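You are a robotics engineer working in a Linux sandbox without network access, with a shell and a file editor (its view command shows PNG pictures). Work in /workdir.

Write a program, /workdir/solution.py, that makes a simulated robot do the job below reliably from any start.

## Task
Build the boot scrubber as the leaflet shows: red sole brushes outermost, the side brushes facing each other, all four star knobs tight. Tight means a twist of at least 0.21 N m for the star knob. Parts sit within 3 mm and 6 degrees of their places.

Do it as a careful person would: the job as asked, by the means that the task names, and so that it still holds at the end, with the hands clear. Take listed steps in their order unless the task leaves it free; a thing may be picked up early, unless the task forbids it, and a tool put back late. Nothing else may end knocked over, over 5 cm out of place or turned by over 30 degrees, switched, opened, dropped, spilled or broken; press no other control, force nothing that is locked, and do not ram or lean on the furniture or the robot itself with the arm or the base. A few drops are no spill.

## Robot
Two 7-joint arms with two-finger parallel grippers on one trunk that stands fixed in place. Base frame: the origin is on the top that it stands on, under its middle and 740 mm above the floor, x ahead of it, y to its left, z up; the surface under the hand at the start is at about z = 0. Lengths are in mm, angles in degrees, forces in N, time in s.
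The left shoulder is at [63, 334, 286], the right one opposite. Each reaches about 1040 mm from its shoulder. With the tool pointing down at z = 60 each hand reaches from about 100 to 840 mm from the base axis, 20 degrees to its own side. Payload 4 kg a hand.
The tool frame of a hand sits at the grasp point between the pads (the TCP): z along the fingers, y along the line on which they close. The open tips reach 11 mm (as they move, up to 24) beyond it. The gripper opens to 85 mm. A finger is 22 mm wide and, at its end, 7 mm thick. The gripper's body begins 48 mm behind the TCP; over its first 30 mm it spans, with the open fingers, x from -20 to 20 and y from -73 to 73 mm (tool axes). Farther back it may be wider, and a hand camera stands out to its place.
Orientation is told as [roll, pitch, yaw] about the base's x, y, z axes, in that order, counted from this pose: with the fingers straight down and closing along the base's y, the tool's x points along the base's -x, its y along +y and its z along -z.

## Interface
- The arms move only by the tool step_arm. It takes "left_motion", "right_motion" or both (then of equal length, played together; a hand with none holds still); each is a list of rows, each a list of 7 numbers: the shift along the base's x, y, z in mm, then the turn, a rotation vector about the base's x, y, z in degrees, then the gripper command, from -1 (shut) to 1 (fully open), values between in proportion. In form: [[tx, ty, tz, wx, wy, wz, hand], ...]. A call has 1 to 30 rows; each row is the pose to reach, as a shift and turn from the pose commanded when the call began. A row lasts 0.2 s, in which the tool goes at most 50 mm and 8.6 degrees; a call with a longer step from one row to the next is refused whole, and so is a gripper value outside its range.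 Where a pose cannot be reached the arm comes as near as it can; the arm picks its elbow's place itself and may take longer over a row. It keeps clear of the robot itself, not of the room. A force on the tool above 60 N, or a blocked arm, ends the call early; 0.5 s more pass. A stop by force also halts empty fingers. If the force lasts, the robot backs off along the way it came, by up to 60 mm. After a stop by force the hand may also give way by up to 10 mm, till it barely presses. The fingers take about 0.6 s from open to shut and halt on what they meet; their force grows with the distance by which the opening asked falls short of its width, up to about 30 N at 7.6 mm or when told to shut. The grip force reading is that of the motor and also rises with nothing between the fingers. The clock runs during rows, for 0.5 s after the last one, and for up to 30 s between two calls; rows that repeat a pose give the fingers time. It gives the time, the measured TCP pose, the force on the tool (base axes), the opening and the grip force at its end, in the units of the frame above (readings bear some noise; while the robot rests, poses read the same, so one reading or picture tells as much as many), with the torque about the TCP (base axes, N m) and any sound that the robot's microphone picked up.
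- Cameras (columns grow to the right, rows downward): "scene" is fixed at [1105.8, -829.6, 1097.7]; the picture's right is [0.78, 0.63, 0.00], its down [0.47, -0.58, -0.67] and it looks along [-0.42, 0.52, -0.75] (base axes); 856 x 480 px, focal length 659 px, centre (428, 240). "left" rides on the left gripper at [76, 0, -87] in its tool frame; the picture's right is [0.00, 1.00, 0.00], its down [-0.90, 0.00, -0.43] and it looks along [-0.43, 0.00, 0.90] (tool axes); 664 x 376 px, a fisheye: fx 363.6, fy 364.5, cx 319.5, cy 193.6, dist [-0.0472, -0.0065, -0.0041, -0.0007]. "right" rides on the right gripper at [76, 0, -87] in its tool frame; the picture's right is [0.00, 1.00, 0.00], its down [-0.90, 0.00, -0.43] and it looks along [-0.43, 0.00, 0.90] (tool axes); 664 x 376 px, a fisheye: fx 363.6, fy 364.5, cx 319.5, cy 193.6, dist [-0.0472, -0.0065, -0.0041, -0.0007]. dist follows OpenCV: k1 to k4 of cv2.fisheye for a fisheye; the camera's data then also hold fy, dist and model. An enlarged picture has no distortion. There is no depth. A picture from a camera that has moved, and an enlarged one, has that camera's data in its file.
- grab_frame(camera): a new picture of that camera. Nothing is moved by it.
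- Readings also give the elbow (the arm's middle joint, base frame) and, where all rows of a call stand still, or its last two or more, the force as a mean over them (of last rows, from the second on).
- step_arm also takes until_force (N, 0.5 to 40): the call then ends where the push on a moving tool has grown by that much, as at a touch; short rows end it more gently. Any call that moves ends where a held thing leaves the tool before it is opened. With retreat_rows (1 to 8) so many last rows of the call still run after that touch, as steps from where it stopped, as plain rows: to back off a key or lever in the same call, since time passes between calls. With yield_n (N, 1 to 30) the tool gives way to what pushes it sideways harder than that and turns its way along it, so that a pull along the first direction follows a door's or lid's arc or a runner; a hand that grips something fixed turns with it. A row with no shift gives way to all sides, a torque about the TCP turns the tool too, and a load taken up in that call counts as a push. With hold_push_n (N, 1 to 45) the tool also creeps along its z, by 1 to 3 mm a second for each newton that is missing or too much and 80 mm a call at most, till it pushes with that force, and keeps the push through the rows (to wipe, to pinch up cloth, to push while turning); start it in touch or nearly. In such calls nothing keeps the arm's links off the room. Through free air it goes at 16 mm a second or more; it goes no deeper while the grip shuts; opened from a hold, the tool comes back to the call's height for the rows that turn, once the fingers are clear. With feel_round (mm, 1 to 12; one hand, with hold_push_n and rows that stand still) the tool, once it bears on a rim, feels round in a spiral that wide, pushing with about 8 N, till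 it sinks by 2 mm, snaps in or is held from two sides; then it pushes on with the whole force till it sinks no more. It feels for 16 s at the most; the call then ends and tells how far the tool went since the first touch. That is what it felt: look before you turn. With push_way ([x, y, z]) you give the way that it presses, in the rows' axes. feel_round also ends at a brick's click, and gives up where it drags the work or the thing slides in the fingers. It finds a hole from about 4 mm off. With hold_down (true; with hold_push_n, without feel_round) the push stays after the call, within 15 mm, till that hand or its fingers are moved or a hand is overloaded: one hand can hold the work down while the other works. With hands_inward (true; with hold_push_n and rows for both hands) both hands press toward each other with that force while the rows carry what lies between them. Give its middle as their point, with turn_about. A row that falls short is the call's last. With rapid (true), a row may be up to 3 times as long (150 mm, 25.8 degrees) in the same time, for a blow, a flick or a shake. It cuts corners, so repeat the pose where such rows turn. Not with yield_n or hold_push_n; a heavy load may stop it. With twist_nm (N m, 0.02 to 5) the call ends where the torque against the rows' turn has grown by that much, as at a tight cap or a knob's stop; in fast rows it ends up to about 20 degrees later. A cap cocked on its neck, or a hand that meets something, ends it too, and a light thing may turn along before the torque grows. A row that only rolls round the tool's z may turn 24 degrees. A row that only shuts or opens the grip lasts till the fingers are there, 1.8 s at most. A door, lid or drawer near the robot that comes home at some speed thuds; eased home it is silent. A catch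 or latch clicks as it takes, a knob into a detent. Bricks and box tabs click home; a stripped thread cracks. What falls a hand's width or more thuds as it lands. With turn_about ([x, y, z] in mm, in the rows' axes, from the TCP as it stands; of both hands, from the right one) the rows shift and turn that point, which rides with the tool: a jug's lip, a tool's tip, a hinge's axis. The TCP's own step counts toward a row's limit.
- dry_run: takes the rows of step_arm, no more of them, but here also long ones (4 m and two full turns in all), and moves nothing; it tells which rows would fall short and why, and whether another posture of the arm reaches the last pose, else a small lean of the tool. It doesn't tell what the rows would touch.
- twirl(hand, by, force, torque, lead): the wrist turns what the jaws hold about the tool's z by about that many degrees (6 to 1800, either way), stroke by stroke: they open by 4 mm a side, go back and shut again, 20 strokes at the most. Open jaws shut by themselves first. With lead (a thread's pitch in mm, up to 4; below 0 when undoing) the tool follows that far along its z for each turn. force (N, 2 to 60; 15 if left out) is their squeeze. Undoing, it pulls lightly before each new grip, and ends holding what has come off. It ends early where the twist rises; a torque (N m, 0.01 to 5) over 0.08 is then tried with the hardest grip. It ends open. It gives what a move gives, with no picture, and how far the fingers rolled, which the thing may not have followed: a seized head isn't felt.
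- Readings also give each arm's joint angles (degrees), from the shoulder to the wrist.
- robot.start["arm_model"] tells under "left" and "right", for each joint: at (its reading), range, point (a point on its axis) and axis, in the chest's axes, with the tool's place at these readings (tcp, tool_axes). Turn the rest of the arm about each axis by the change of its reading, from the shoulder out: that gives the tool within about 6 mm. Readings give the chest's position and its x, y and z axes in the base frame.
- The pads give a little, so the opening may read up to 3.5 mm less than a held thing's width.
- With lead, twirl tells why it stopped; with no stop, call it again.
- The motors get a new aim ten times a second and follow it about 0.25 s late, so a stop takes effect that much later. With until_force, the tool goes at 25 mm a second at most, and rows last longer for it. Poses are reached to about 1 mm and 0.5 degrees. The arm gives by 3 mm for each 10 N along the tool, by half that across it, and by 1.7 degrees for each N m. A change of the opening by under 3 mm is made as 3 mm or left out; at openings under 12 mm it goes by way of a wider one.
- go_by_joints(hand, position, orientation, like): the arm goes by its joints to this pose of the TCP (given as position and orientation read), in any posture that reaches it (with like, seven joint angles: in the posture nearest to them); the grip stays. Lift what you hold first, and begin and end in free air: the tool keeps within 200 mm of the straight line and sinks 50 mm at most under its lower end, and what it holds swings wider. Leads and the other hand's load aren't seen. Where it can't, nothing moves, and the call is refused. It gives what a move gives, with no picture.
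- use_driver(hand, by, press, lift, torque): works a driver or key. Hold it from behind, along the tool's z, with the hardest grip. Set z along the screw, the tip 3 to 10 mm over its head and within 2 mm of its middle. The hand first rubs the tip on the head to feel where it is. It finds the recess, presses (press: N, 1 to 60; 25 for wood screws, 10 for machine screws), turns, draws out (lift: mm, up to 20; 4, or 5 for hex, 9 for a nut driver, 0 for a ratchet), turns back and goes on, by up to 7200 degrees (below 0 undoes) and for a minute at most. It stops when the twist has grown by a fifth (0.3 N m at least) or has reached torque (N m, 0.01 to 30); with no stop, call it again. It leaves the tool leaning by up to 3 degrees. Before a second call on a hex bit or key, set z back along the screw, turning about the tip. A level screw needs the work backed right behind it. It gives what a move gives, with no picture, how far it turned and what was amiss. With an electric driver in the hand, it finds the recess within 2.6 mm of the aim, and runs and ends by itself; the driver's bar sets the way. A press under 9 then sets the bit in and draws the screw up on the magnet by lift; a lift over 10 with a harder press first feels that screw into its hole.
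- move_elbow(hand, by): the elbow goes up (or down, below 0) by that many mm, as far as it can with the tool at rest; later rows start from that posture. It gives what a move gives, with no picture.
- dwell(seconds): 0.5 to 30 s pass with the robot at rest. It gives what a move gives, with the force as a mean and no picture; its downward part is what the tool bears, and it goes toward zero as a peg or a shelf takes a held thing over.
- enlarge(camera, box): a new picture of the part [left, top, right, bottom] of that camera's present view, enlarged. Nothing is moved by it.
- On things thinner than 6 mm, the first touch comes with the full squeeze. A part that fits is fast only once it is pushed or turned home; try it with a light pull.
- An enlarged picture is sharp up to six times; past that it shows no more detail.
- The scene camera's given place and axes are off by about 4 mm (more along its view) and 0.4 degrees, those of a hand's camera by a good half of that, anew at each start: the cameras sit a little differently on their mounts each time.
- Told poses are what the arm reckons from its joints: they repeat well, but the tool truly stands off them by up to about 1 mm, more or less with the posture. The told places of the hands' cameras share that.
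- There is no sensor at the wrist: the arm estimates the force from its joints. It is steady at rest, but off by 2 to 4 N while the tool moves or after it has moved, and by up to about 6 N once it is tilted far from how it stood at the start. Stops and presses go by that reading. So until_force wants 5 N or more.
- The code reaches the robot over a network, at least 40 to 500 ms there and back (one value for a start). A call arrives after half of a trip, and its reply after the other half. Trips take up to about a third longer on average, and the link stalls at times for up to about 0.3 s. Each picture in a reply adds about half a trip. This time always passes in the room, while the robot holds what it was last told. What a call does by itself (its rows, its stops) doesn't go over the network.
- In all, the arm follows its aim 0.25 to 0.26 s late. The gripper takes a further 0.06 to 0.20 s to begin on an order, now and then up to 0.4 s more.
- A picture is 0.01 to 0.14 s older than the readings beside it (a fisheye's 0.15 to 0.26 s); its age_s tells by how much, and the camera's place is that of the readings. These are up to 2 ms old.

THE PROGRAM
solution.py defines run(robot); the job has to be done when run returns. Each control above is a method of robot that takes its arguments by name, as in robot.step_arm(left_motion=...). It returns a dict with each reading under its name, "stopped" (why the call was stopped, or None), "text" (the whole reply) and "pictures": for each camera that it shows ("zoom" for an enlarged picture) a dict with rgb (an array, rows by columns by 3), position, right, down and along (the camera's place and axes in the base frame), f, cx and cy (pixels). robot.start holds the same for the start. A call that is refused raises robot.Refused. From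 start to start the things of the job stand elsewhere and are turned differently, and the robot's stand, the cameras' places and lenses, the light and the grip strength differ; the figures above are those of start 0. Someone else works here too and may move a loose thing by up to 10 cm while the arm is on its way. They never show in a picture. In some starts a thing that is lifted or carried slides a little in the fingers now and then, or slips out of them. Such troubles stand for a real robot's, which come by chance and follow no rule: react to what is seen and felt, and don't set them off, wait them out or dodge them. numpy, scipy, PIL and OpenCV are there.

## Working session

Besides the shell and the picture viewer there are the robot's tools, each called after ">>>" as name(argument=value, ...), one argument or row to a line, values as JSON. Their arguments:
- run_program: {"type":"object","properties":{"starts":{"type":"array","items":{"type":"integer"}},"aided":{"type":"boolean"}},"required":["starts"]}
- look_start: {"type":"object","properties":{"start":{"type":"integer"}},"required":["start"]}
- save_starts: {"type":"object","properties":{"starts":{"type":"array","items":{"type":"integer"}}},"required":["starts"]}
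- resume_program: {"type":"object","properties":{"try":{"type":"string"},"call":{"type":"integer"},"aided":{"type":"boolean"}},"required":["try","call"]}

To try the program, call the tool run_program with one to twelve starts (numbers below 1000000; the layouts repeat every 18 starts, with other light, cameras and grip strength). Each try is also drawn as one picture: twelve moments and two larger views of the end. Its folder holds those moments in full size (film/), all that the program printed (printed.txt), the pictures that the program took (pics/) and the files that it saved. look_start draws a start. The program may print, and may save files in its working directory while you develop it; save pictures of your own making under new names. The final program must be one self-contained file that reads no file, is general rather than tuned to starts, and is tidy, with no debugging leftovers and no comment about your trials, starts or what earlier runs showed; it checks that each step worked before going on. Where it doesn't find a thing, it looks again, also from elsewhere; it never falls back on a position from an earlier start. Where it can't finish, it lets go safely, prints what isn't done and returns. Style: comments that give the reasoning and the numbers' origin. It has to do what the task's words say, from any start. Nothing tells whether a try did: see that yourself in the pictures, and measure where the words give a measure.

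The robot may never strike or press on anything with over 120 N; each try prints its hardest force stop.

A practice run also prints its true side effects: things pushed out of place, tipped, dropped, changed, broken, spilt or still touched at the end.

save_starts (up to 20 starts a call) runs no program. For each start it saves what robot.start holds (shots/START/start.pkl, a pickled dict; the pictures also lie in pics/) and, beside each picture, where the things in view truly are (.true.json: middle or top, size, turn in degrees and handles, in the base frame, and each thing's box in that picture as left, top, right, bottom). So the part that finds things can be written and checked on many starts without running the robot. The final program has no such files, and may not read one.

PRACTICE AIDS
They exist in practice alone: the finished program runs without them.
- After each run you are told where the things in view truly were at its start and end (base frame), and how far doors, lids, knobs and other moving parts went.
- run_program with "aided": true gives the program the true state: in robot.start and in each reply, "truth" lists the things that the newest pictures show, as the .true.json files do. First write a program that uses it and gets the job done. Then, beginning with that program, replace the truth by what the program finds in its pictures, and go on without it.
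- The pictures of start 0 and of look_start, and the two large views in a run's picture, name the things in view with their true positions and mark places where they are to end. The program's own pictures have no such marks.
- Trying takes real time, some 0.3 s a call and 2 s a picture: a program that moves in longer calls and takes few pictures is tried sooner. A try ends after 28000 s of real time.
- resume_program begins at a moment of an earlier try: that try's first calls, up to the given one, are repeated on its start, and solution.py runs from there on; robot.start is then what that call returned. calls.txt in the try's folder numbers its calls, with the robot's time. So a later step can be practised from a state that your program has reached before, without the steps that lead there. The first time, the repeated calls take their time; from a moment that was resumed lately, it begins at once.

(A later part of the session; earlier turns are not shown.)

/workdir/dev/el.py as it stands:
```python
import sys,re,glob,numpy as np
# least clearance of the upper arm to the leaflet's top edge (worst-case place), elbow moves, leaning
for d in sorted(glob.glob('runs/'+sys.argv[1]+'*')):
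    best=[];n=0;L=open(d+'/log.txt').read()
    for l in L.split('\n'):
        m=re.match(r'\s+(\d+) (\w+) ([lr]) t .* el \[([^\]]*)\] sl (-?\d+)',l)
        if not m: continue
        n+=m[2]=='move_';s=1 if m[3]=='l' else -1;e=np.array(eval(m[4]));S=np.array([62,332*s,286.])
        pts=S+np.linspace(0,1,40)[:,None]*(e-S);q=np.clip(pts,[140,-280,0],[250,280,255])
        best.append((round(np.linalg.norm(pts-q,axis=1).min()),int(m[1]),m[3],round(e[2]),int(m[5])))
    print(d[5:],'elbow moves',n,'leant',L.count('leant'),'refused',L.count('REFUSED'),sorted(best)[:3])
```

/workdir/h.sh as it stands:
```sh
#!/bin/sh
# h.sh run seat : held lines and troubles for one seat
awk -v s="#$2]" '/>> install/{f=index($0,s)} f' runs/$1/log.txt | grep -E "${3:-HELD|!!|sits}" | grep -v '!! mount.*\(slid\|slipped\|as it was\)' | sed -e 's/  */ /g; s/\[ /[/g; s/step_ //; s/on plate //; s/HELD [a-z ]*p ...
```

>>> run_program(
  starts=[75,76,77,78,82,83,84,85,86,87,88,91],
)

```text
start 75: the program ran to its end; ended at 1976 s after 843 calls; force stops 0; side effects: none; picture: runs/025_start75/film.png
truly, at the start (base frame, mm): scrubber plate middle [570.0, 40.0, 53.0], turned 91.0 degrees; red sole brush middle [607.0, -259.0, 24.0], turned 89.0 degrees; black sole brush middle [665.0, -260.0, 24.0], turned 89.0 degrees; black sole brush middle [491.0, -257.0, 24.0], turned 89.0 degrees; red sole brush middle [549.0, -258.0, 24.0], turned 89.0 degrees; scraper bar middle [435.0, -259.0, 27.0], turned 89.0 degrees; clamp bar middle [670.0, 336.0, 17.0], turned 91.0 degrees; side brush middle [540.0, 334.0, 23.0], turned 91.0 degrees; scraper bar middle [395.0, -258.0, 27.0], turned 89.0 degrees; clamp bar middle [616.0, 335.0, 17.0], turned 91.0 degrees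; side brush middle [440.0, 333.0, 23.0], turned 91.0 degrees; spacer sleeve middle [655.0, -410.0, 20.0], turned 89.0 degrees; spacer sleeve middle [585.0, -409.0, 20.0], turned 89.0 degrees; spacer sleeve middle [515.0, -407.0, 20.0], turned 89.0 degrees; spacer sleeve middle [445.0, -406.0, 20.0], turned 89.0 degrees; star knob middle [657.0, 494.0, 14.0], turned 91.0 degrees
truly, at the end (base frame, mm): scrubber plate middle [570.0, 40.0, 53.0], turned 91.0 degrees; red sole brush middle [501.0, 39.0, 28.0], turned 91.0 degrees; black sole brush middle [547.0, 40.0, 28.0], turned 91.0 degrees; black sole brush middle [593.0, 40.0, 28.0], turned 91.0 degrees; red sole brush middle [639.0, 41.0, 28.0], turned 91.0 degrees; scraper bar middle [447.0, 38.0, 31.0], turned 91.0 degrees; clamp bar middle [572.0, -54.0, 27.0], turned -179.0 degrees; side brush middle [571.0, -37.0, 79.0], turned 1.0 degrees; scraper bar middle [693.0, 41.0, 31.0], turned 91.0 degrees; clamp bar middle [568.0, 132.0, 27.0], turned -180.0 degrees; side brush middle [569.0, 116.0, 79.0], turned -179.0 degrees; spacer sleeve middle [671.0, -52.0, 46.0], turned 21.0 degrees; spacer sleeve middle [468.0, 132.0, 46.0], turned 45.0 degrees; spacer sleeve middle [668.0, 134.0, 46.0], turned 35.0 degrees; spacer sleeve middle [471.0, -54.0, 46.0], turned 31.0 degrees; star knob middle [671.0, -52.0, 106.0], turned 158.0 degrees
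The boot scrubber is built.
done 18 calls 843 clock 1976.1 real 2961 cpu 59

start 76: the program ran to its end; ended at 1982 s after 817 calls; force stops 0; side effects: none; picture: runs/025_start76/film.png
truly, at the start (base frame, mm): scrubber plate middle [491.0, -10.0, 53.0], turned 95.0 degrees; red sole brush middle [541.0, -283.0, 24.0], turned 91.0 degrees; black sole brush middle [599.0, -282.0, 24.0], turned 91.0 degrees; black sole brush middle [425.0, -285.0, 24.0], turned 91.0 degrees; red sole brush middle [483.0, -284.0, 24.0], turned 91.0 degrees; scraper bar middle [369.0, -289.0, 27.0], turned 91.0 degrees; clamp bar middle [618.0, 275.0, 17.0], turned 90.0 degrees; side brush middle [488.0, 274.0, 23.0], turned 90.0 degrees; scraper bar middle [329.0, -290.0, 27.0], turned 91.0 degrees; clamp bar middle [564.0, 274.0, 17.0], turned 90.0 degrees; side brush middle [388.0, 273.0, 23.0], turned 90.0 degrees; spacer sleeve middle [594.0, -432.0, 20.0], turned 91.0 degrees; spacer sleeve middle [524.0, -434.0, 20.0], turned 91.0 degrees; spacer sleeve middle [454.0, -435.0, 20.0], turned 91.0 degrees; spacer sleeve middle [384.0, -436.0, 20.0], turned 91.0 degrees; star knob middle [606.0, 432.0, 14.0], turned 90.0 degrees
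truly, at the end (base frame, mm): scrubber plate middle [491.0, -10.0, 53.0], turned 95.0 degrees; red sole brush middle [560.0, -4.0, 28.0], turned 95.0 degrees; black sole brush middle [468.0, -12.0, 28.0], turned 95.0 degrees; black sole brush middle [514.0, -8.0, 28.0], turned 95.0 degrees; red sole brush middle [422.0, -16.0, 28.0], turned 95.0 degrees; scraper bar middle [613.0, 0.0, 31.0], turned 95.0 degrees; clamp bar middle [483.0, 82.0, 27.0], turned -175.0 degrees; side brush middle [497.0, -87.0, 79.0], turned 5.0 degrees; scraper bar middle [368.0, -20.0, 31.0], turned 95.0 degrees; clamp bar middle [498.0, -103.0, 27.0], turned -175.0 degrees; side brush middle [484.0, 66.0, 79.0], turned -175.0 degrees; spacer sleeve middle [582.0, 90.0, 46.0], turned 33.0 degrees; spacer sleeve middle [382.0, 74.0, 46.0], turned 33.0 degrees; spacer sleeve middle [598.0, -95.0, 46.0], turned 20.0 degrees; spacer sleeve middle [398.0, -112.0, 46.0], turned 27.0 degrees; star knob middle [399.0, -111.0, 106.0], turned -137.0 degrees
Part 7 of 18: the left hand could not lift (stopped in row 4 (left hand): the held thing left the tool; the commanded pose is now the measured one).
The boot scrubber is built.
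done 18 calls 817 clock 1982.3 real 2942 cpu 78

start 77: the program ran to its end; ended at 1973 s after 831 calls; force stops 0; side effects: none; picture: runs/025_start77/film.png
truly, at the start (base frame, mm): scrubber plate middle [458.0, 45.0, 53.0], turned 90.0 degrees; red sole brush middle [563.0, -236.0, 24.0], turned 88.0 degrees; black sole brush middle [621.0, -238.0, 24.0], turned 88.0 degrees; black sole brush middle [447.0, -233.0, 24.0], turned 88.0 degrees; red sole brush middle [505.0, -235.0, 24.0], turned 88.0 degrees; scraper bar middle [391.0, -235.0, 27.0], turned 88.0 degrees; clamp bar middle [608.0, 310.0, 17.0], turned 90.0 degrees; side brush middle [478.0, 310.0, 23.0], turned 90.0 degrees; scraper bar middle [351.0, -234.0, 27.0], turned 88.0 degrees; clamp bar middle [554.0, 310.0, 17.0], turned 90.0 degrees; side brush middle [378.0, 310.0, 23.0], turned 90.0 degrees; spacer sleeve middle [610.0, -388.0, 20.0], turned 88.0 degrees; spacer sleeve middle [540.0, -386.0, 20.0], turned 88.0 degrees; spacer sleeve middle [470.0, -384.0, 20.0], turned 88.0 degrees; spacer sleeve middle [400.0, -382.0, 20.0], turned 88.0 degrees; star knob middle [598.0, 468.0, 14.0], turned 90.0 degrees
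truly, at the end (base frame, mm): scrubber plate middle [458.0, 45.0, 53.0], turned 90.0 degrees; red sole brush middle [388.0, 45.0, 28.0], turned 90.0 degrees; black sole brush middle [435.0, 45.0, 28.0], turned 90.0 degrees; black sole brush middle [481.0, 45.0, 28.0], turned 90.0 degrees; red sole brush middle [526.0, 44.0, 28.0], turned 90.0 degrees; scraper bar middle [580.0, 45.0, 31.0], turned 90.0 degrees; clamp bar middle [458.0, 137.0, 27.0], turned 180.0 degrees; side brush middle [457.0, -32.0, 79.0], turned 0.0 degrees; scraper bar middle [335.0, 45.0, 31.0], turned 90.0 degrees; clamp bar middle [459.0, -49.0, 27.0], turned 180.0 degrees; side brush middle [458.0, 121.0, 79.0], turned 180.0 degrees; spacer sleeve middle [358.0, -48.0, 46.0], turned 41.0 degrees; spacer sleeve middle [558.0, 137.0, 46.0], turned 40.0 degrees; spacer sleeve middle [357.0, 138.0, 46.0], turned 56.0 degrees; spacer sleeve middle [558.0, -48.0, 46.0], turned 27.0 degrees; star knob middle [358.0, -48.0, 106.0], turned -101.0 degrees
The boot scrubber is built.
done 18 calls 831 clock 1973.3 real 2896 cpu 64

start 78: the program ran to its end; ended at 1830 s after 758 calls; force stops 0; side effects: none; picture: runs/025_start78/film.png
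truly, at the start (base frame, mm): scrubber plate middle [465.0, -6.0, 53.0], turned 86.0 degrees; red sole brush middle [552.0, -284.0, 24.0], turned 94.0 degrees; black sole brush middle [609.0, -280.0, 24.0], turned 94.0 degrees; black sole brush middle [436.0, -291.0, 24.0], turned 94.0 degrees; red sole brush middle [494.0, -287.0, 24.0], turned 94.0 degrees; scraper bar middle [380.0, -298.0, 27.0], turned 94.0 degrees; clamp bar middle [614.0, 263.0, 17.0], turned 88.0 degrees; side brush middle [484.0, 267.0, 23.0], turned 88.0 degrees; scraper bar middle [340.0, -301.0, 27.0], turned 94.0 degrees; clamp bar middle [560.0, 265.0, 17.0], turned 88.0 degrees; side brush middle [384.0, 270.0, 23.0], turned 88.0 degrees; spacer sleeve middle [612.0, -430.0, 20.0], turned 94.0 degrees; spacer sleeve middle [542.0, -435.0, 20.0], turned 94.0 degrees; spacer sleeve middle [473.0, -439.0, 20.0], turned 94.0 degrees; spacer sleeve middle [403.0, -444.0, 20.0], turned 94.0 degrees; star knob middle [609.0, 421.0, 14.0], turned 88.0 degrees
truly, at the end (base frame, mm): scrubber plate middle [465.0, -6.0, 53.0], turned 86.0 degrees; red sole brush middle [397.0, -1.0, 28.0], turned 85.0 degrees; black sole brush middle [442.0, -4.0, 28.0], turned 86.0 degrees; black sole brush middle [489.0, -8.0, 28.0], turned 86.0 degrees; red sole brush middle [534.0, -11.0, 28.0], turned 86.0 degrees; scraper bar middle [343.0, 4.0, 31.0], turned 85.0 degrees; clamp bar middle [472.0, 85.0, 27.0], turned 176.0 degrees; side brush middle [460.0, -82.0, 79.0], turned -4.0 degrees; scraper bar middle [588.0, -16.0, 31.0], turned 86.0 degrees; clamp bar middle [459.0, -100.0, 27.0], turned 175.0 degrees; side brush middle [471.0, 70.0, 79.0], turned 176.0 degrees; spacer sleeve middle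 [359.0, -92.0, 46.0], turned 52.0 degrees; spacer sleeve middle [572.0, 78.0, 46.0], turned 51.0 degrees; spacer sleeve middle [373.0, 94.0, 46.0], turned 66.0 degrees; spacer sleeve middle [558.0, -106.0, 46.0], turned 38.0 degrees; star knob middle [558.0, -107.0, 106.0], turned -146.0 degrees
The boot scrubber is built.
done 18 calls 758 clock 1830.0 real 2873 cpu 59

start 82: the program ran to its end; ended at 2035 s after 810 calls; force stops 0; side effects: none; picture: runs/025_start82/film.png
truly, at the start (base frame, mm): scrubber plate middle [511.0, -23.0, 53.0], turned 91.0 degrees; red sole brush middle [549.0, -301.0, 24.0], turned 87.0 degrees; black sole brush middle [607.0, -304.0, 24.0], turned 87.0 degrees; black sole brush middle [414.0, -291.0, 24.0], turned -92.0 degrees; red sole brush middle [491.0, -298.0, 24.0], turned 87.0 degrees; scraper bar middle [377.0, -295.0, 27.0], turned 87.0 degrees; clamp bar middle [626.0, 263.0, 17.0], turned 88.0 degrees; side brush middle [496.0, 267.0, 23.0], turned 88.0 degrees; scraper bar middle [337.0, -293.0, 27.0], turned 87.0 degrees; clamp bar middle [572.0, 265.0, 17.0], turned 88.0 degrees; side brush middle [396.0, 270.0, 23.0], turned 88.0 degrees; spacer sleeve middle [592.0, -454.0, 20.0], turned 87.0 degrees; spacer sleeve middle [522.0, -450.0, 20.0], turned 87.0 degrees; spacer sleeve middle [452.0, -446.0, 20.0], turned 87.0 degrees; spacer sleeve middle [382.0, -443.0, 20.0], turned 87.0 degrees; star knob middle [620.0, 421.0, 14.0], turned 88.0 degrees
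truly, at the end (base frame, mm): scrubber plate middle [511.0, -23.0, 53.0], turned 91.0 degrees; red sole brush middle [442.0, -23.0, 28.0], turned 91.0 degrees; black sole brush middle [534.0, -23.0, 28.0], turned 91.0 degrees; black sole brush middle [488.0, -23.0, 28.0], turned -89.0 degrees; red sole brush middle [581.0, -22.0, 28.0], turned 90.0 degrees; scraper bar middle [389.0, -24.0, 31.0], turned 91.0 degrees; clamp bar middle [513.0, -116.0, 27.0], turned -180.0 degrees; side brush middle [513.0, -99.0, 79.0], turned 1.0 degrees; scraper bar middle [634.0, -21.0, 31.0], turned 91.0 degrees; clamp bar middle [511.0, 70.0, 27.0], turned -180.0 degrees; side brush middle [510.0, 54.0, 79.0], turned -179.0 degrees; spacer sleeve middle [610.0, 72.0, 46.0], turned 30.0 degrees; spacer sleeve middle [411.0, 69.0, 46.0], turned 43.0 degrees; spacer sleeve middle [613.0, -115.0, 46.0], turned 16.0 degrees; spacer sleeve middle [413.0, -117.0, 46.0], turned 22.0 degrees; star knob middle [612.0, -115.0, 106.0], turned 123.0 degrees
Part 7 of 18: the left hand could not lift (stopped in row 4 (left hand): the held thing left the tool; the commanded pose is now the measured one).
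The boot scrubber is built.
done 18 calls 810 clock 2034.5 real 2896 cpu 77

start 83: the program ran to its end; ended at 2170 s after 872 calls; force stops 0; side effects: none; picture: runs/025_start83/film.png
truly, at the start (base frame, mm): scrubber plate middle [513.0, 34.0, 53.0], turned 92.0 degrees; red sole brush middle [558.0, -237.0, 24.0], turned 90.0 degrees; black sole brush middle [616.0, -237.0, 24.0], turned 90.0 degrees; black sole brush middle [442.0, -237.0, 24.0], turned 90.0 degrees; red sole brush middle [500.0, -237.0, 24.0], turned 90.0 degrees; scraper bar middle [386.0, -240.0, 27.0], turned 90.0 degrees; clamp bar middle [620.0, 324.0, 17.0], turned 91.0 degrees; side brush middle [490.0, 322.0, 23.0], turned 91.0 degrees; scraper bar middle [346.0, -241.0, 27.0], turned 90.0 degrees; clamp bar middle [566.0, 323.0, 17.0], turned 91.0 degrees; side brush middle [390.0, 321.0, 23.0], turned 91.0 degrees; spacer sleeve middle [609.0, -387.0, 20.0], turned 90.0 degrees; spacer sleeve middle [539.0, -387.0, 20.0], turned 90.0 degrees; spacer sleeve middle [469.0, -387.0, 20.0], turned 90.0 degrees; spacer sleeve middle [399.0, -387.0, 20.0], turned 90.0 degrees; star knob middle [607.0, 482.0, 14.0], turned 91.0 degrees
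truly, at the end (base frame, mm): scrubber plate middle [513.0, 34.0, 53.0], turned 92.0 degrees; red sole brush middle [445.0, 32.0, 28.0], turned 92.0 degrees; black sole brush middle [490.0, 33.0, 28.0], turned 92.0 degrees; black sole brush middle [536.0, 34.0, 28.0], turned 92.0 degrees; red sole brush middle [582.0, 36.0, 28.0], turned 92.0 degrees; scraper bar middle [636.0, 38.0, 31.0], turned 92.0 degrees; clamp bar middle [511.0, 127.0, 27.0], turned -178.0 degrees; side brush middle [516.0, -43.0, 79.0], turned 2.0 degrees; scraper bar middle [390.0, 30.0, 31.0], turned 92.0 degrees; clamp bar middle [517.0, -59.0, 27.0], turned -179.0 degrees; side brush middle [511.0, 111.0, 79.0], turned -178.0 degrees; spacer sleeve middle [610.0, 129.0, 46.0], turned 37.0 degrees; spacer sleeve middle [410.0, 124.0, 46.0], turned 39.0 degrees; spacer sleeve middle [617.0, -56.0, 46.0], turned 11.0 degrees; spacer sleeve middle [416.0, -62.0, 46.0], turned 34.0 degrees; star knob middle [416.0, -62.0, 106.0], turned -91.0 degrees
Part 6 of 18: the scraper bar isn't to be seen as it was taken.
The boot scrubber is built.
done 18 calls 872 clock 2169.5 real 3079 cpu 67

start 84: the program ran to its end; ended at 1963 s after 858 calls; force stops 0; side effects: none; picture: runs/025_start84/film.png
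truly, at the start (base frame, mm): scrubber plate middle [524.0, -17.0, 53.0], turned 90.0 degrees; red sole brush middle [541.0, -292.0, 24.0], turned 91.0 degrees; black sole brush middle [599.0, -291.0, 24.0], turned 91.0 degrees; black sole brush middle [425.0, -294.0, 24.0], turned 91.0 degrees; red sole brush middle [483.0, -293.0, 24.0], turned 91.0 degrees; scraper bar middle [369.0, -297.0, 27.0], turned 91.0 degrees; clamp bar middle [610.0, 292.0, 17.0], turned 94.0 degrees; side brush middle [480.0, 282.0, 23.0], turned 94.0 degrees; scraper bar middle [329.0, -298.0, 27.0], turned 91.0 degrees; clamp bar middle [556.0, 287.0, 17.0], turned 94.0 degrees; side brush middle [381.0, 274.0, 23.0], turned 94.0 degrees; spacer sleeve middle [594.0, -441.0, 20.0], turned 91.0 degrees; spacer sleeve middle [524.0, -442.0, 20.0], turned 91.0 degrees; spacer sleeve middle [454.0, -443.0, 20.0], turned 91.0 degrees; spacer sleeve middle [384.0, -444.0, 20.0], turned 91.0 degrees; star knob middle [588.0, 448.0, 14.0], turned 94.0 degrees
truly, at the end (base frame, mm): scrubber plate middle [523.0, -17.0, 53.0], turned 90.0 degrees; red sole brush middle [593.0, -16.0, 28.0], turned 90.0 degrees; black sole brush middle [547.0, -17.0, 28.0], turned 90.0 degrees; black sole brush middle [501.0, -16.0, 28.0], turned 90.0 degrees; red sole brush middle [454.0, -17.0, 28.0], turned 90.0 degrees; scraper bar middle [646.0, -16.0, 31.0], turned 90.0 degrees; clamp bar middle [523.0, 77.0, 27.0], turned 180.0 degrees; side brush middle [524.0, -93.0, 79.0], turned 0.0 degrees; scraper bar middle [401.0, -17.0, 31.0], turned 90.0 degrees; clamp bar middle [523.0, -110.0, 27.0], turned 180.0 degrees; side brush middle [523.0, 60.0, 79.0], turned -180.0 degrees; spacer sleeve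 middle [624.0, 76.0, 46.0], turned 37.0 degrees; spacer sleeve middle [424.0, 77.0, 46.0], turned 49.0 degrees; spacer sleeve middle [624.0, -110.0, 46.0], turned 22.0 degrees; spacer sleeve middle [424.0, -110.0, 46.0], turned 33.0 degrees; star knob middle [624.0, -110.0, 106.0], turned 135.0 degrees
Part 4 of 18: the right hand ended 227 mm short (stopped in row 5 (right hand): the held thing left the tool; the commanded pose is now the measured one).
Part 13 of 18: the side brush has slid in the fingers.
The boot scrubber is built.
done 18 calls 858 clock 1963.1 real 2946 cpu 88

start 85: the program ran to its end; ended at 2054 s after 870 calls; force stops 0; side effects: none; picture: runs/025_start85/film.png
truly, at the start (base frame, mm): scrubber plate middle [570.0, -53.0, 53.0], turned 89.0 degrees; red sole brush middle [615.0, -316.0, 24.0], turned 91.0 degrees; black sole brush middle [673.0, -315.0, 24.0], turned 91.0 degrees; black sole brush middle [499.0, -319.0, 24.0], turned 91.0 degrees; red sole brush middle [557.0, -318.0, 24.0], turned 91.0 degrees; scraper bar middle [444.0, -324.0, 27.0], turned 91.0 degrees; clamp bar middle [674.0, 239.0, 17.0], turned 93.0 degrees; side brush middle [545.0, 232.0, 23.0], turned 93.0 degrees; scraper bar middle [404.0, -325.0, 27.0], turned 91.0 degrees; clamp bar middle [620.0, 236.0, 17.0], turned 93.0 degrees; side brush middle [445.0, 227.0, 23.0], turned 93.0 degrees; spacer sleeve middle [670.0, -465.0, 20.0], turned 91.0 degrees; spacer sleeve middle [600.0, -467.0, 20.0], turned 91.0 degrees; spacer sleeve middle [530.0, -469.0, 20.0], turned 91.0 degrees; spacer sleeve middle [460.0, -470.0, 20.0], turned 91.0 degrees; star knob middle [656.0, 396.0, 14.0], turned 93.0 degrees
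truly, at the end (base frame, mm): scrubber plate middle [570.0, -53.0, 53.0], turned 90.0 degrees; red sole brush middle [502.0, -52.0, 28.0], turned 90.0 degrees; black sole brush middle [593.0, -53.0, 28.0], turned 90.0 degrees; black sole brush middle [548.0, -53.0, 28.0], turned 90.0 degrees; red sole brush middle [639.0, -53.0, 28.0], turned 90.0 degrees; scraper bar middle [693.0, -54.0, 31.0], turned 90.0 degrees; clamp bar middle [571.0, 39.0, 27.0], turned 179.0 degrees; side brush middle [569.0, -130.0, 79.0], turned 0.0 degrees; scraper bar middle [448.0, -52.0, 31.0], turned 90.0 degrees; clamp bar middle [570.0, -146.0, 27.0], turned 179.0 degrees; side brush middle [571.0, 24.0, 79.0], turned 180.0 degrees; spacer sleeve middle [470.0, -145.0, 46.0], turned 44.0 degrees; spacer sleeve middle [669.0, -146.0, 46.0], turned 20.0 degrees; spacer sleeve middle [471.0, 41.0, 46.0], turned 45.0 degrees; spacer sleeve middle [671.0, 40.0, 46.0], turned 35.0 degrees; star knob middle [670.0, -147.0, 106.0], turned 178.0 degrees
Part 5 of 18: the scraper bar has slid in the fingers.
Part 5 of 18: the scraper bar has slid in the fingers.
The boot scrubber is built.
done 18 calls 870 clock 2053.4 real 3087 cpu 75

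start 86: the program ran to its end; ended at 965 s after 582 calls; force stops 0; side effects: none; picture: runs/025_start86/film.png
truly, at the start (base frame, mm): scrubber plate middle [504.0, 50.0, 53.0], turned 89.0 degrees; red sole brush middle [555.0, -255.0, 24.0], turned 92.0 degrees; black sole brush middle [613.0, -253.0, 24.0], turned 92.0 degrees; black sole brush middle [439.0, -259.0, 24.0], turned 92.0 degrees; red sole brush middle [497.0, -257.0, 24.0], turned 92.0 degrees; scraper bar middle [383.0, -264.0, 27.0], turned 92.0 degrees; clamp bar middle [612.0, 329.0, 17.0], turned 90.0 degrees; side brush middle [482.0, 329.0, 23.0], turned 90.0 degrees; scraper bar middle [343.0, -266.0, 27.0], turned 92.0 degrees; clamp bar middle [558.0, 329.0, 17.0], turned 90.0 degrees; side brush middle [382.0, 329.0, 23.0], turned 90.0 degrees; spacer sleeve middle [612.0, -403.0, 20.0], turned 92.0 degrees; spacer sleeve middle [542.0, -405.0, 20.0], turned 92.0 degrees; spacer sleeve middle [472.0, -408.0, 20.0], turned 92.0 degrees; spacer sleeve middle [402.0, -411.0, 20.0], turned 92.0 degrees; star knob middle [602.0, 487.0, 14.0], turned 90.0 degrees
truly, at the end (base frame, mm): scrubber plate middle [504.0, 50.0, 53.0], turned 89.0 degrees; red sole brush middle [574.0, 49.0, 28.0], turned 89.0 degrees; black sole brush middle [613.0, -253.0, 24.0], turned 92.0 degrees; black sole brush middle [444.0, -256.0, 24.0], turned 95.0 degrees; red sole brush middle [509.0, 35.0, 28.0], turned 89.0 degrees; scraper bar middle [383.0, -264.0, 27.0], turned 92.0 degrees; clamp bar middle [612.0, 329.0, 17.0], turned 90.0 degrees; side brush middle [482.0, 329.0, 23.0], turned 90.0 degrees; scraper bar middle [343.0, -266.0, 27.0], turned 92.0 degrees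; clamp bar middle [558.0, 329.0, 17.0], turned 90.0 degrees; side brush middle [382.0, 329.0, 23.0], turned 90.0 degrees; spacer sleeve middle [612.0, -403.0, 20.0], turned 92.0 degrees; spacer sleeve middle [542.0, -405.0, 20.0], turned 92.0 degrees; spacer sleeve middle [472.0, -408.0, 20.0], turned 92.0 degrees; spacer sleeve middle [402.0, -411.0, 20.0], turned 92.0 degrees; star knob middle [602.0, 487.0, 14.0], turned 90.0 degrees
Part 1 of 18: the right hand ended 1 mm short (stopped in row 2 (right hand): the held thing left the tool; the commanded pose is now the measured one).
Part 2 of 18: the right hand ended 9 mm short (None).
Part 2 of 18: the right hand ended 9 mm short (None).
Part 2 of 18: the right hand ended 9 mm short (None).
Part 2 of 18: the right hand ended 9 mm short (None).
Part 2 of 18: the right hand ended 8 mm short (None).
Part 2 of 18: the right hand ended 9 mm short (None).
Part 2 of 18: the right hand ended 9 mm short (None).
Part 2 of 18: the right hand ended 9 mm short (None).
Part 2 of 18: the right hand ended 10 mm short (None).
Part 2 of 18: the right hand ended 9 mm short (None).
Stopped: the black sole brush couldn't be fitted.
Not done: black sole brush, black sole brush, red sole brush, scraper bar, scraper bar, clamp bar, clamp bar, spacer sleeve, spacer sleeve, spacer sleeve, spacer sleeve, side brush, side brush, star knob, star knob, star knob, star knob.
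done 1 calls 582 clock 965.2 real 1036 cpu 119

start 87: the program ran to its end; ended at 2108 s after 912 calls; force stops 0; side effects: none; picture: runs/025_start87/film.png
truly, at the start (base frame, mm): scrubber plate middle [559.0, -12.0, 53.0], turned 88.0 degrees; red sole brush middle [592.0, -285.0, 24.0], turned 87.0 degrees; black sole brush middle [650.0, -288.0, 24.0], turned 87.0 degrees; black sole brush middle [476.0, -280.0, 24.0], turned 87.0 degrees; red sole brush middle [534.0, -282.0, 24.0], turned 87.0 degrees; scraper bar middle [420.0, -280.0, 27.0], turned 87.0 degrees; clamp bar middle [658.0, 260.0, 17.0], turned 90.0 degrees; side brush middle [528.0, 260.0, 23.0], turned 90.0 degrees; scraper bar middle [380.0, -278.0, 27.0], turned 87.0 degrees; clamp bar middle [604.0, 260.0, 17.0], turned 90.0 degrees; side brush middle [428.0, 260.0, 23.0], turned 90.0 degrees; spacer sleeve middle [636.0, -437.0, 20.0], turned 87.0 degrees; spacer sleeve middle [566.0, -434.0, 20.0], turned 87.0 degrees; spacer sleeve middle [496.0, -431.0, 20.0], turned 87.0 degrees; spacer sleeve middle [426.0, -428.0, 20.0], turned 87.0 degrees; star knob middle [648.0, 418.0, 14.0], turned 90.0 degrees
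truly, at the end (base frame, mm): scrubber plate middle [559.0, -12.0, 53.0], turned 88.0 degrees; red sole brush middle [490.0, -10.0, 28.0], turned 88.0 degrees; black sole brush middle [537.0, -12.0, 28.0], turned 88.0 degrees; black sole brush middle [582.0, -12.0, 28.0], turned 88.0 degrees; red sole brush middle [628.0, -14.0, 28.0], turned 88.0 degrees; scraper bar middle [682.0, -16.0, 31.0], turned 88.0 degrees; clamp bar middle [561.0, 80.0, 27.0], turned 178.0 degrees; side brush middle [557.0, -89.0, 79.0], turned -2.0 degrees; scraper bar middle [437.0, -8.0, 31.0], turned 88.0 degrees; clamp bar middle [557.0, -106.0, 27.0], turned 178.0 degrees; side brush middle [562.0, 64.0, 79.0], turned 178.0 degrees; spacer sleeve middle [456.0, -101.0, 46.0], turned 8.0 degrees; spacer sleeve middle [656.0, -108.0, 46.0], turned 19.0 degrees; spacer sleeve middle [462.0, 84.0, 46.0], turned 22.0 degrees; spacer sleeve middle [662.0, 78.0, 46.0], turned 33.0 degrees; star knob middle [656.0, -109.0, 106.0], turned 165.0 degrees
Part 8 of 18: the left hand could not lift (stopped in row 4 (left hand): the held thing left the tool; the commanded pose is now the measured one).
Part 17 of 18: the star knob has slid in the fingers.
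The boot scrubber is built.
done 18 calls 912 clock 2107.8 real 3200 cpu 134

start 88: the program ran to its end; ended at 2119 s after 812 calls; force stops 0; side effects: none; picture: runs/025_start88/film.png
truly, at the start (base frame, mm): scrubber plate middle [513.0, -9.0, 53.0], turned 85.0 degrees; red sole brush middle [561.0, -311.0, 24.0], turned 87.0 degrees; black sole brush middle [619.0, -314.0, 24.0], turned 87.0 degrees; black sole brush middle [445.0, -305.0, 24.0], turned 87.0 degrees; red sole brush middle [503.0, -308.0, 24.0], turned 87.0 degrees; scraper bar middle [389.0, -305.0, 27.0], turned 87.0 degrees; clamp bar middle [616.0, 265.0, 17.0], turned 91.0 degrees; side brush middle [486.0, 262.0, 23.0], turned 91.0 degrees; scraper bar middle [349.0, -303.0, 27.0], turned 87.0 degrees; clamp bar middle [562.0, 264.0, 17.0], turned 91.0 degrees; side brush middle [386.0, 261.0, 23.0], turned 91.0 degrees; spacer sleeve middle [604.0, -464.0, 20.0], turned 87.0 degrees; spacer sleeve middle [534.0, -460.0, 20.0], turned 87.0 degrees; spacer sleeve middle [464.0, -456.0, 20.0], turned 87.0 degrees; spacer sleeve middle [394.0, -453.0, 20.0], turned 87.0 degrees; star knob middle [603.0, 422.0, 14.0], turned 91.0 degrees
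truly, at the end (base frame, mm): scrubber plate middle [513.0, -9.0, 53.0], turned 85.0 degrees; red sole brush middle [445.0, -2.0, 28.0], turned 85.0 degrees; black sole brush middle [491.0, -6.0, 28.0], turned 85.0 degrees; black sole brush middle [536.0, -11.0, 28.0], turned 85.0 degrees; red sole brush middle [582.0, -15.0, 28.0], turned 85.0 degrees; scraper bar middle [391.0, 2.0, 31.0], turned 85.0 degrees; clamp bar middle [522.0, 83.0, 27.0], turned 175.0 degrees; side brush middle [520.0, 68.0, 79.0], turned 175.0 degrees; scraper bar middle [636.0, -19.0, 31.0], turned 85.0 degrees; clamp bar middle [505.0, -102.0, 27.0], turned 175.0 degrees; side brush middle [507.0, -85.0, 79.0], turned -5.0 degrees; spacer sleeve middle [421.0, 93.0, 46.0], turned 53.0 degrees; spacer sleeve middle [622.0, 75.0, 46.0], turned 40.0 degrees; spacer sleeve middle [604.0, -110.0, 46.0], turned 25.0 degrees; spacer sleeve middle [406.0, -93.0, 46.0], turned 38.0 degrees; star knob middle [406.0, -93.0, 106.0], turned -102.0 degrees
Part 8 of 18: the left hand ended 185 mm short (stopped in row 5 (left hand): the held thing left the tool; the commanded pose is now the measured one).
The boot scrubber is built.
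done 18 calls 812 clock 2118.6 real 2926 cpu 77

start 91: the program ran to its end; ended at 1802 s after 797 calls; force stops 0; side effects: none; picture: runs/025_start91/film.png
truly, at the start (base frame, mm): scrubber plate middle [496.0, -4.0, 53.0], turned 92.0 degrees; red sole brush middle [539.0, -279.0, 24.0], turned 89.0 degrees; black sole brush middle [597.0, -280.0, 24.0], turned 89.0 degrees; black sole brush middle [423.0, -278.0, 24.0], turned 89.0 degrees; red sole brush middle [481.0, -279.0, 24.0], turned 89.0 degrees; scraper bar middle [367.0, -280.0, 27.0], turned 89.0 degrees; clamp bar middle [608.0, 260.0, 17.0], turned 90.0 degrees; side brush middle [478.0, 260.0, 23.0], turned 90.0 degrees; scraper bar middle [327.0, -280.0, 27.0], turned 89.0 degrees; clamp bar middle [554.0, 260.0, 17.0], turned 90.0 degrees; side brush middle [378.0, 260.0, 23.0], turned 90.0 degrees; spacer sleeve middle [588.0, -430.0, 20.0], turned 89.0 degrees; spacer sleeve middle [518.0, -429.0, 20.0], turned 89.0 degrees; spacer sleeve middle [448.0, -428.0, 20.0], turned 89.0 degrees; spacer sleeve middle [378.0, -427.0, 20.0], turned 89.0 degrees; star knob middle [598.0, 418.0, 14.0], turned 90.0 degrees
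truly, at the end (base frame, mm): scrubber plate middle [496.0, -4.0, 53.0], turned 92.0 degrees; red sole brush middle [426.0, -6.0, 28.0], turned 92.0 degrees; black sole brush middle [473.0, -5.0, 28.0], turned 92.0 degrees; black sole brush middle [519.0, -3.0, 28.0], turned 92.0 degrees; red sole brush middle [564.0, -2.0, 28.0], turned 92.0 degrees; scraper bar middle [619.0, 0.0, 31.0], turned 92.0 degrees; clamp bar middle [492.0, 88.0, 27.0], turned -178.0 degrees; side brush middle [499.0, -81.0, 79.0], turned 2.0 degrees; scraper bar middle [372.0, -8.0, 31.0], turned 92.0 degrees; clamp bar middle [499.0, -98.0, 27.0], turned -179.0 degrees; side brush middle [493.0, 72.0, 79.0], turned -178.0 degrees; spacer sleeve middle [393.0, 85.0, 46.0], turned 48.0 degrees; spacer sleeve middle [593.0, 92.0, 46.0], turned 35.0 degrees; spacer sleeve middle [599.0, -94.0, 46.0], turned 3.0 degrees; spacer sleeve middle [399.0, -101.0, 46.0], turned 30.0 degrees; star knob middle [593.0, 92.0, 106.0], turned -169.0 degrees
Part 6 of 18: the scraper bar isn't to be seen as it was taken.
The boot scrubber is built.
done 18 calls 797 clock 1802.2 real 2828 cpu 67
```

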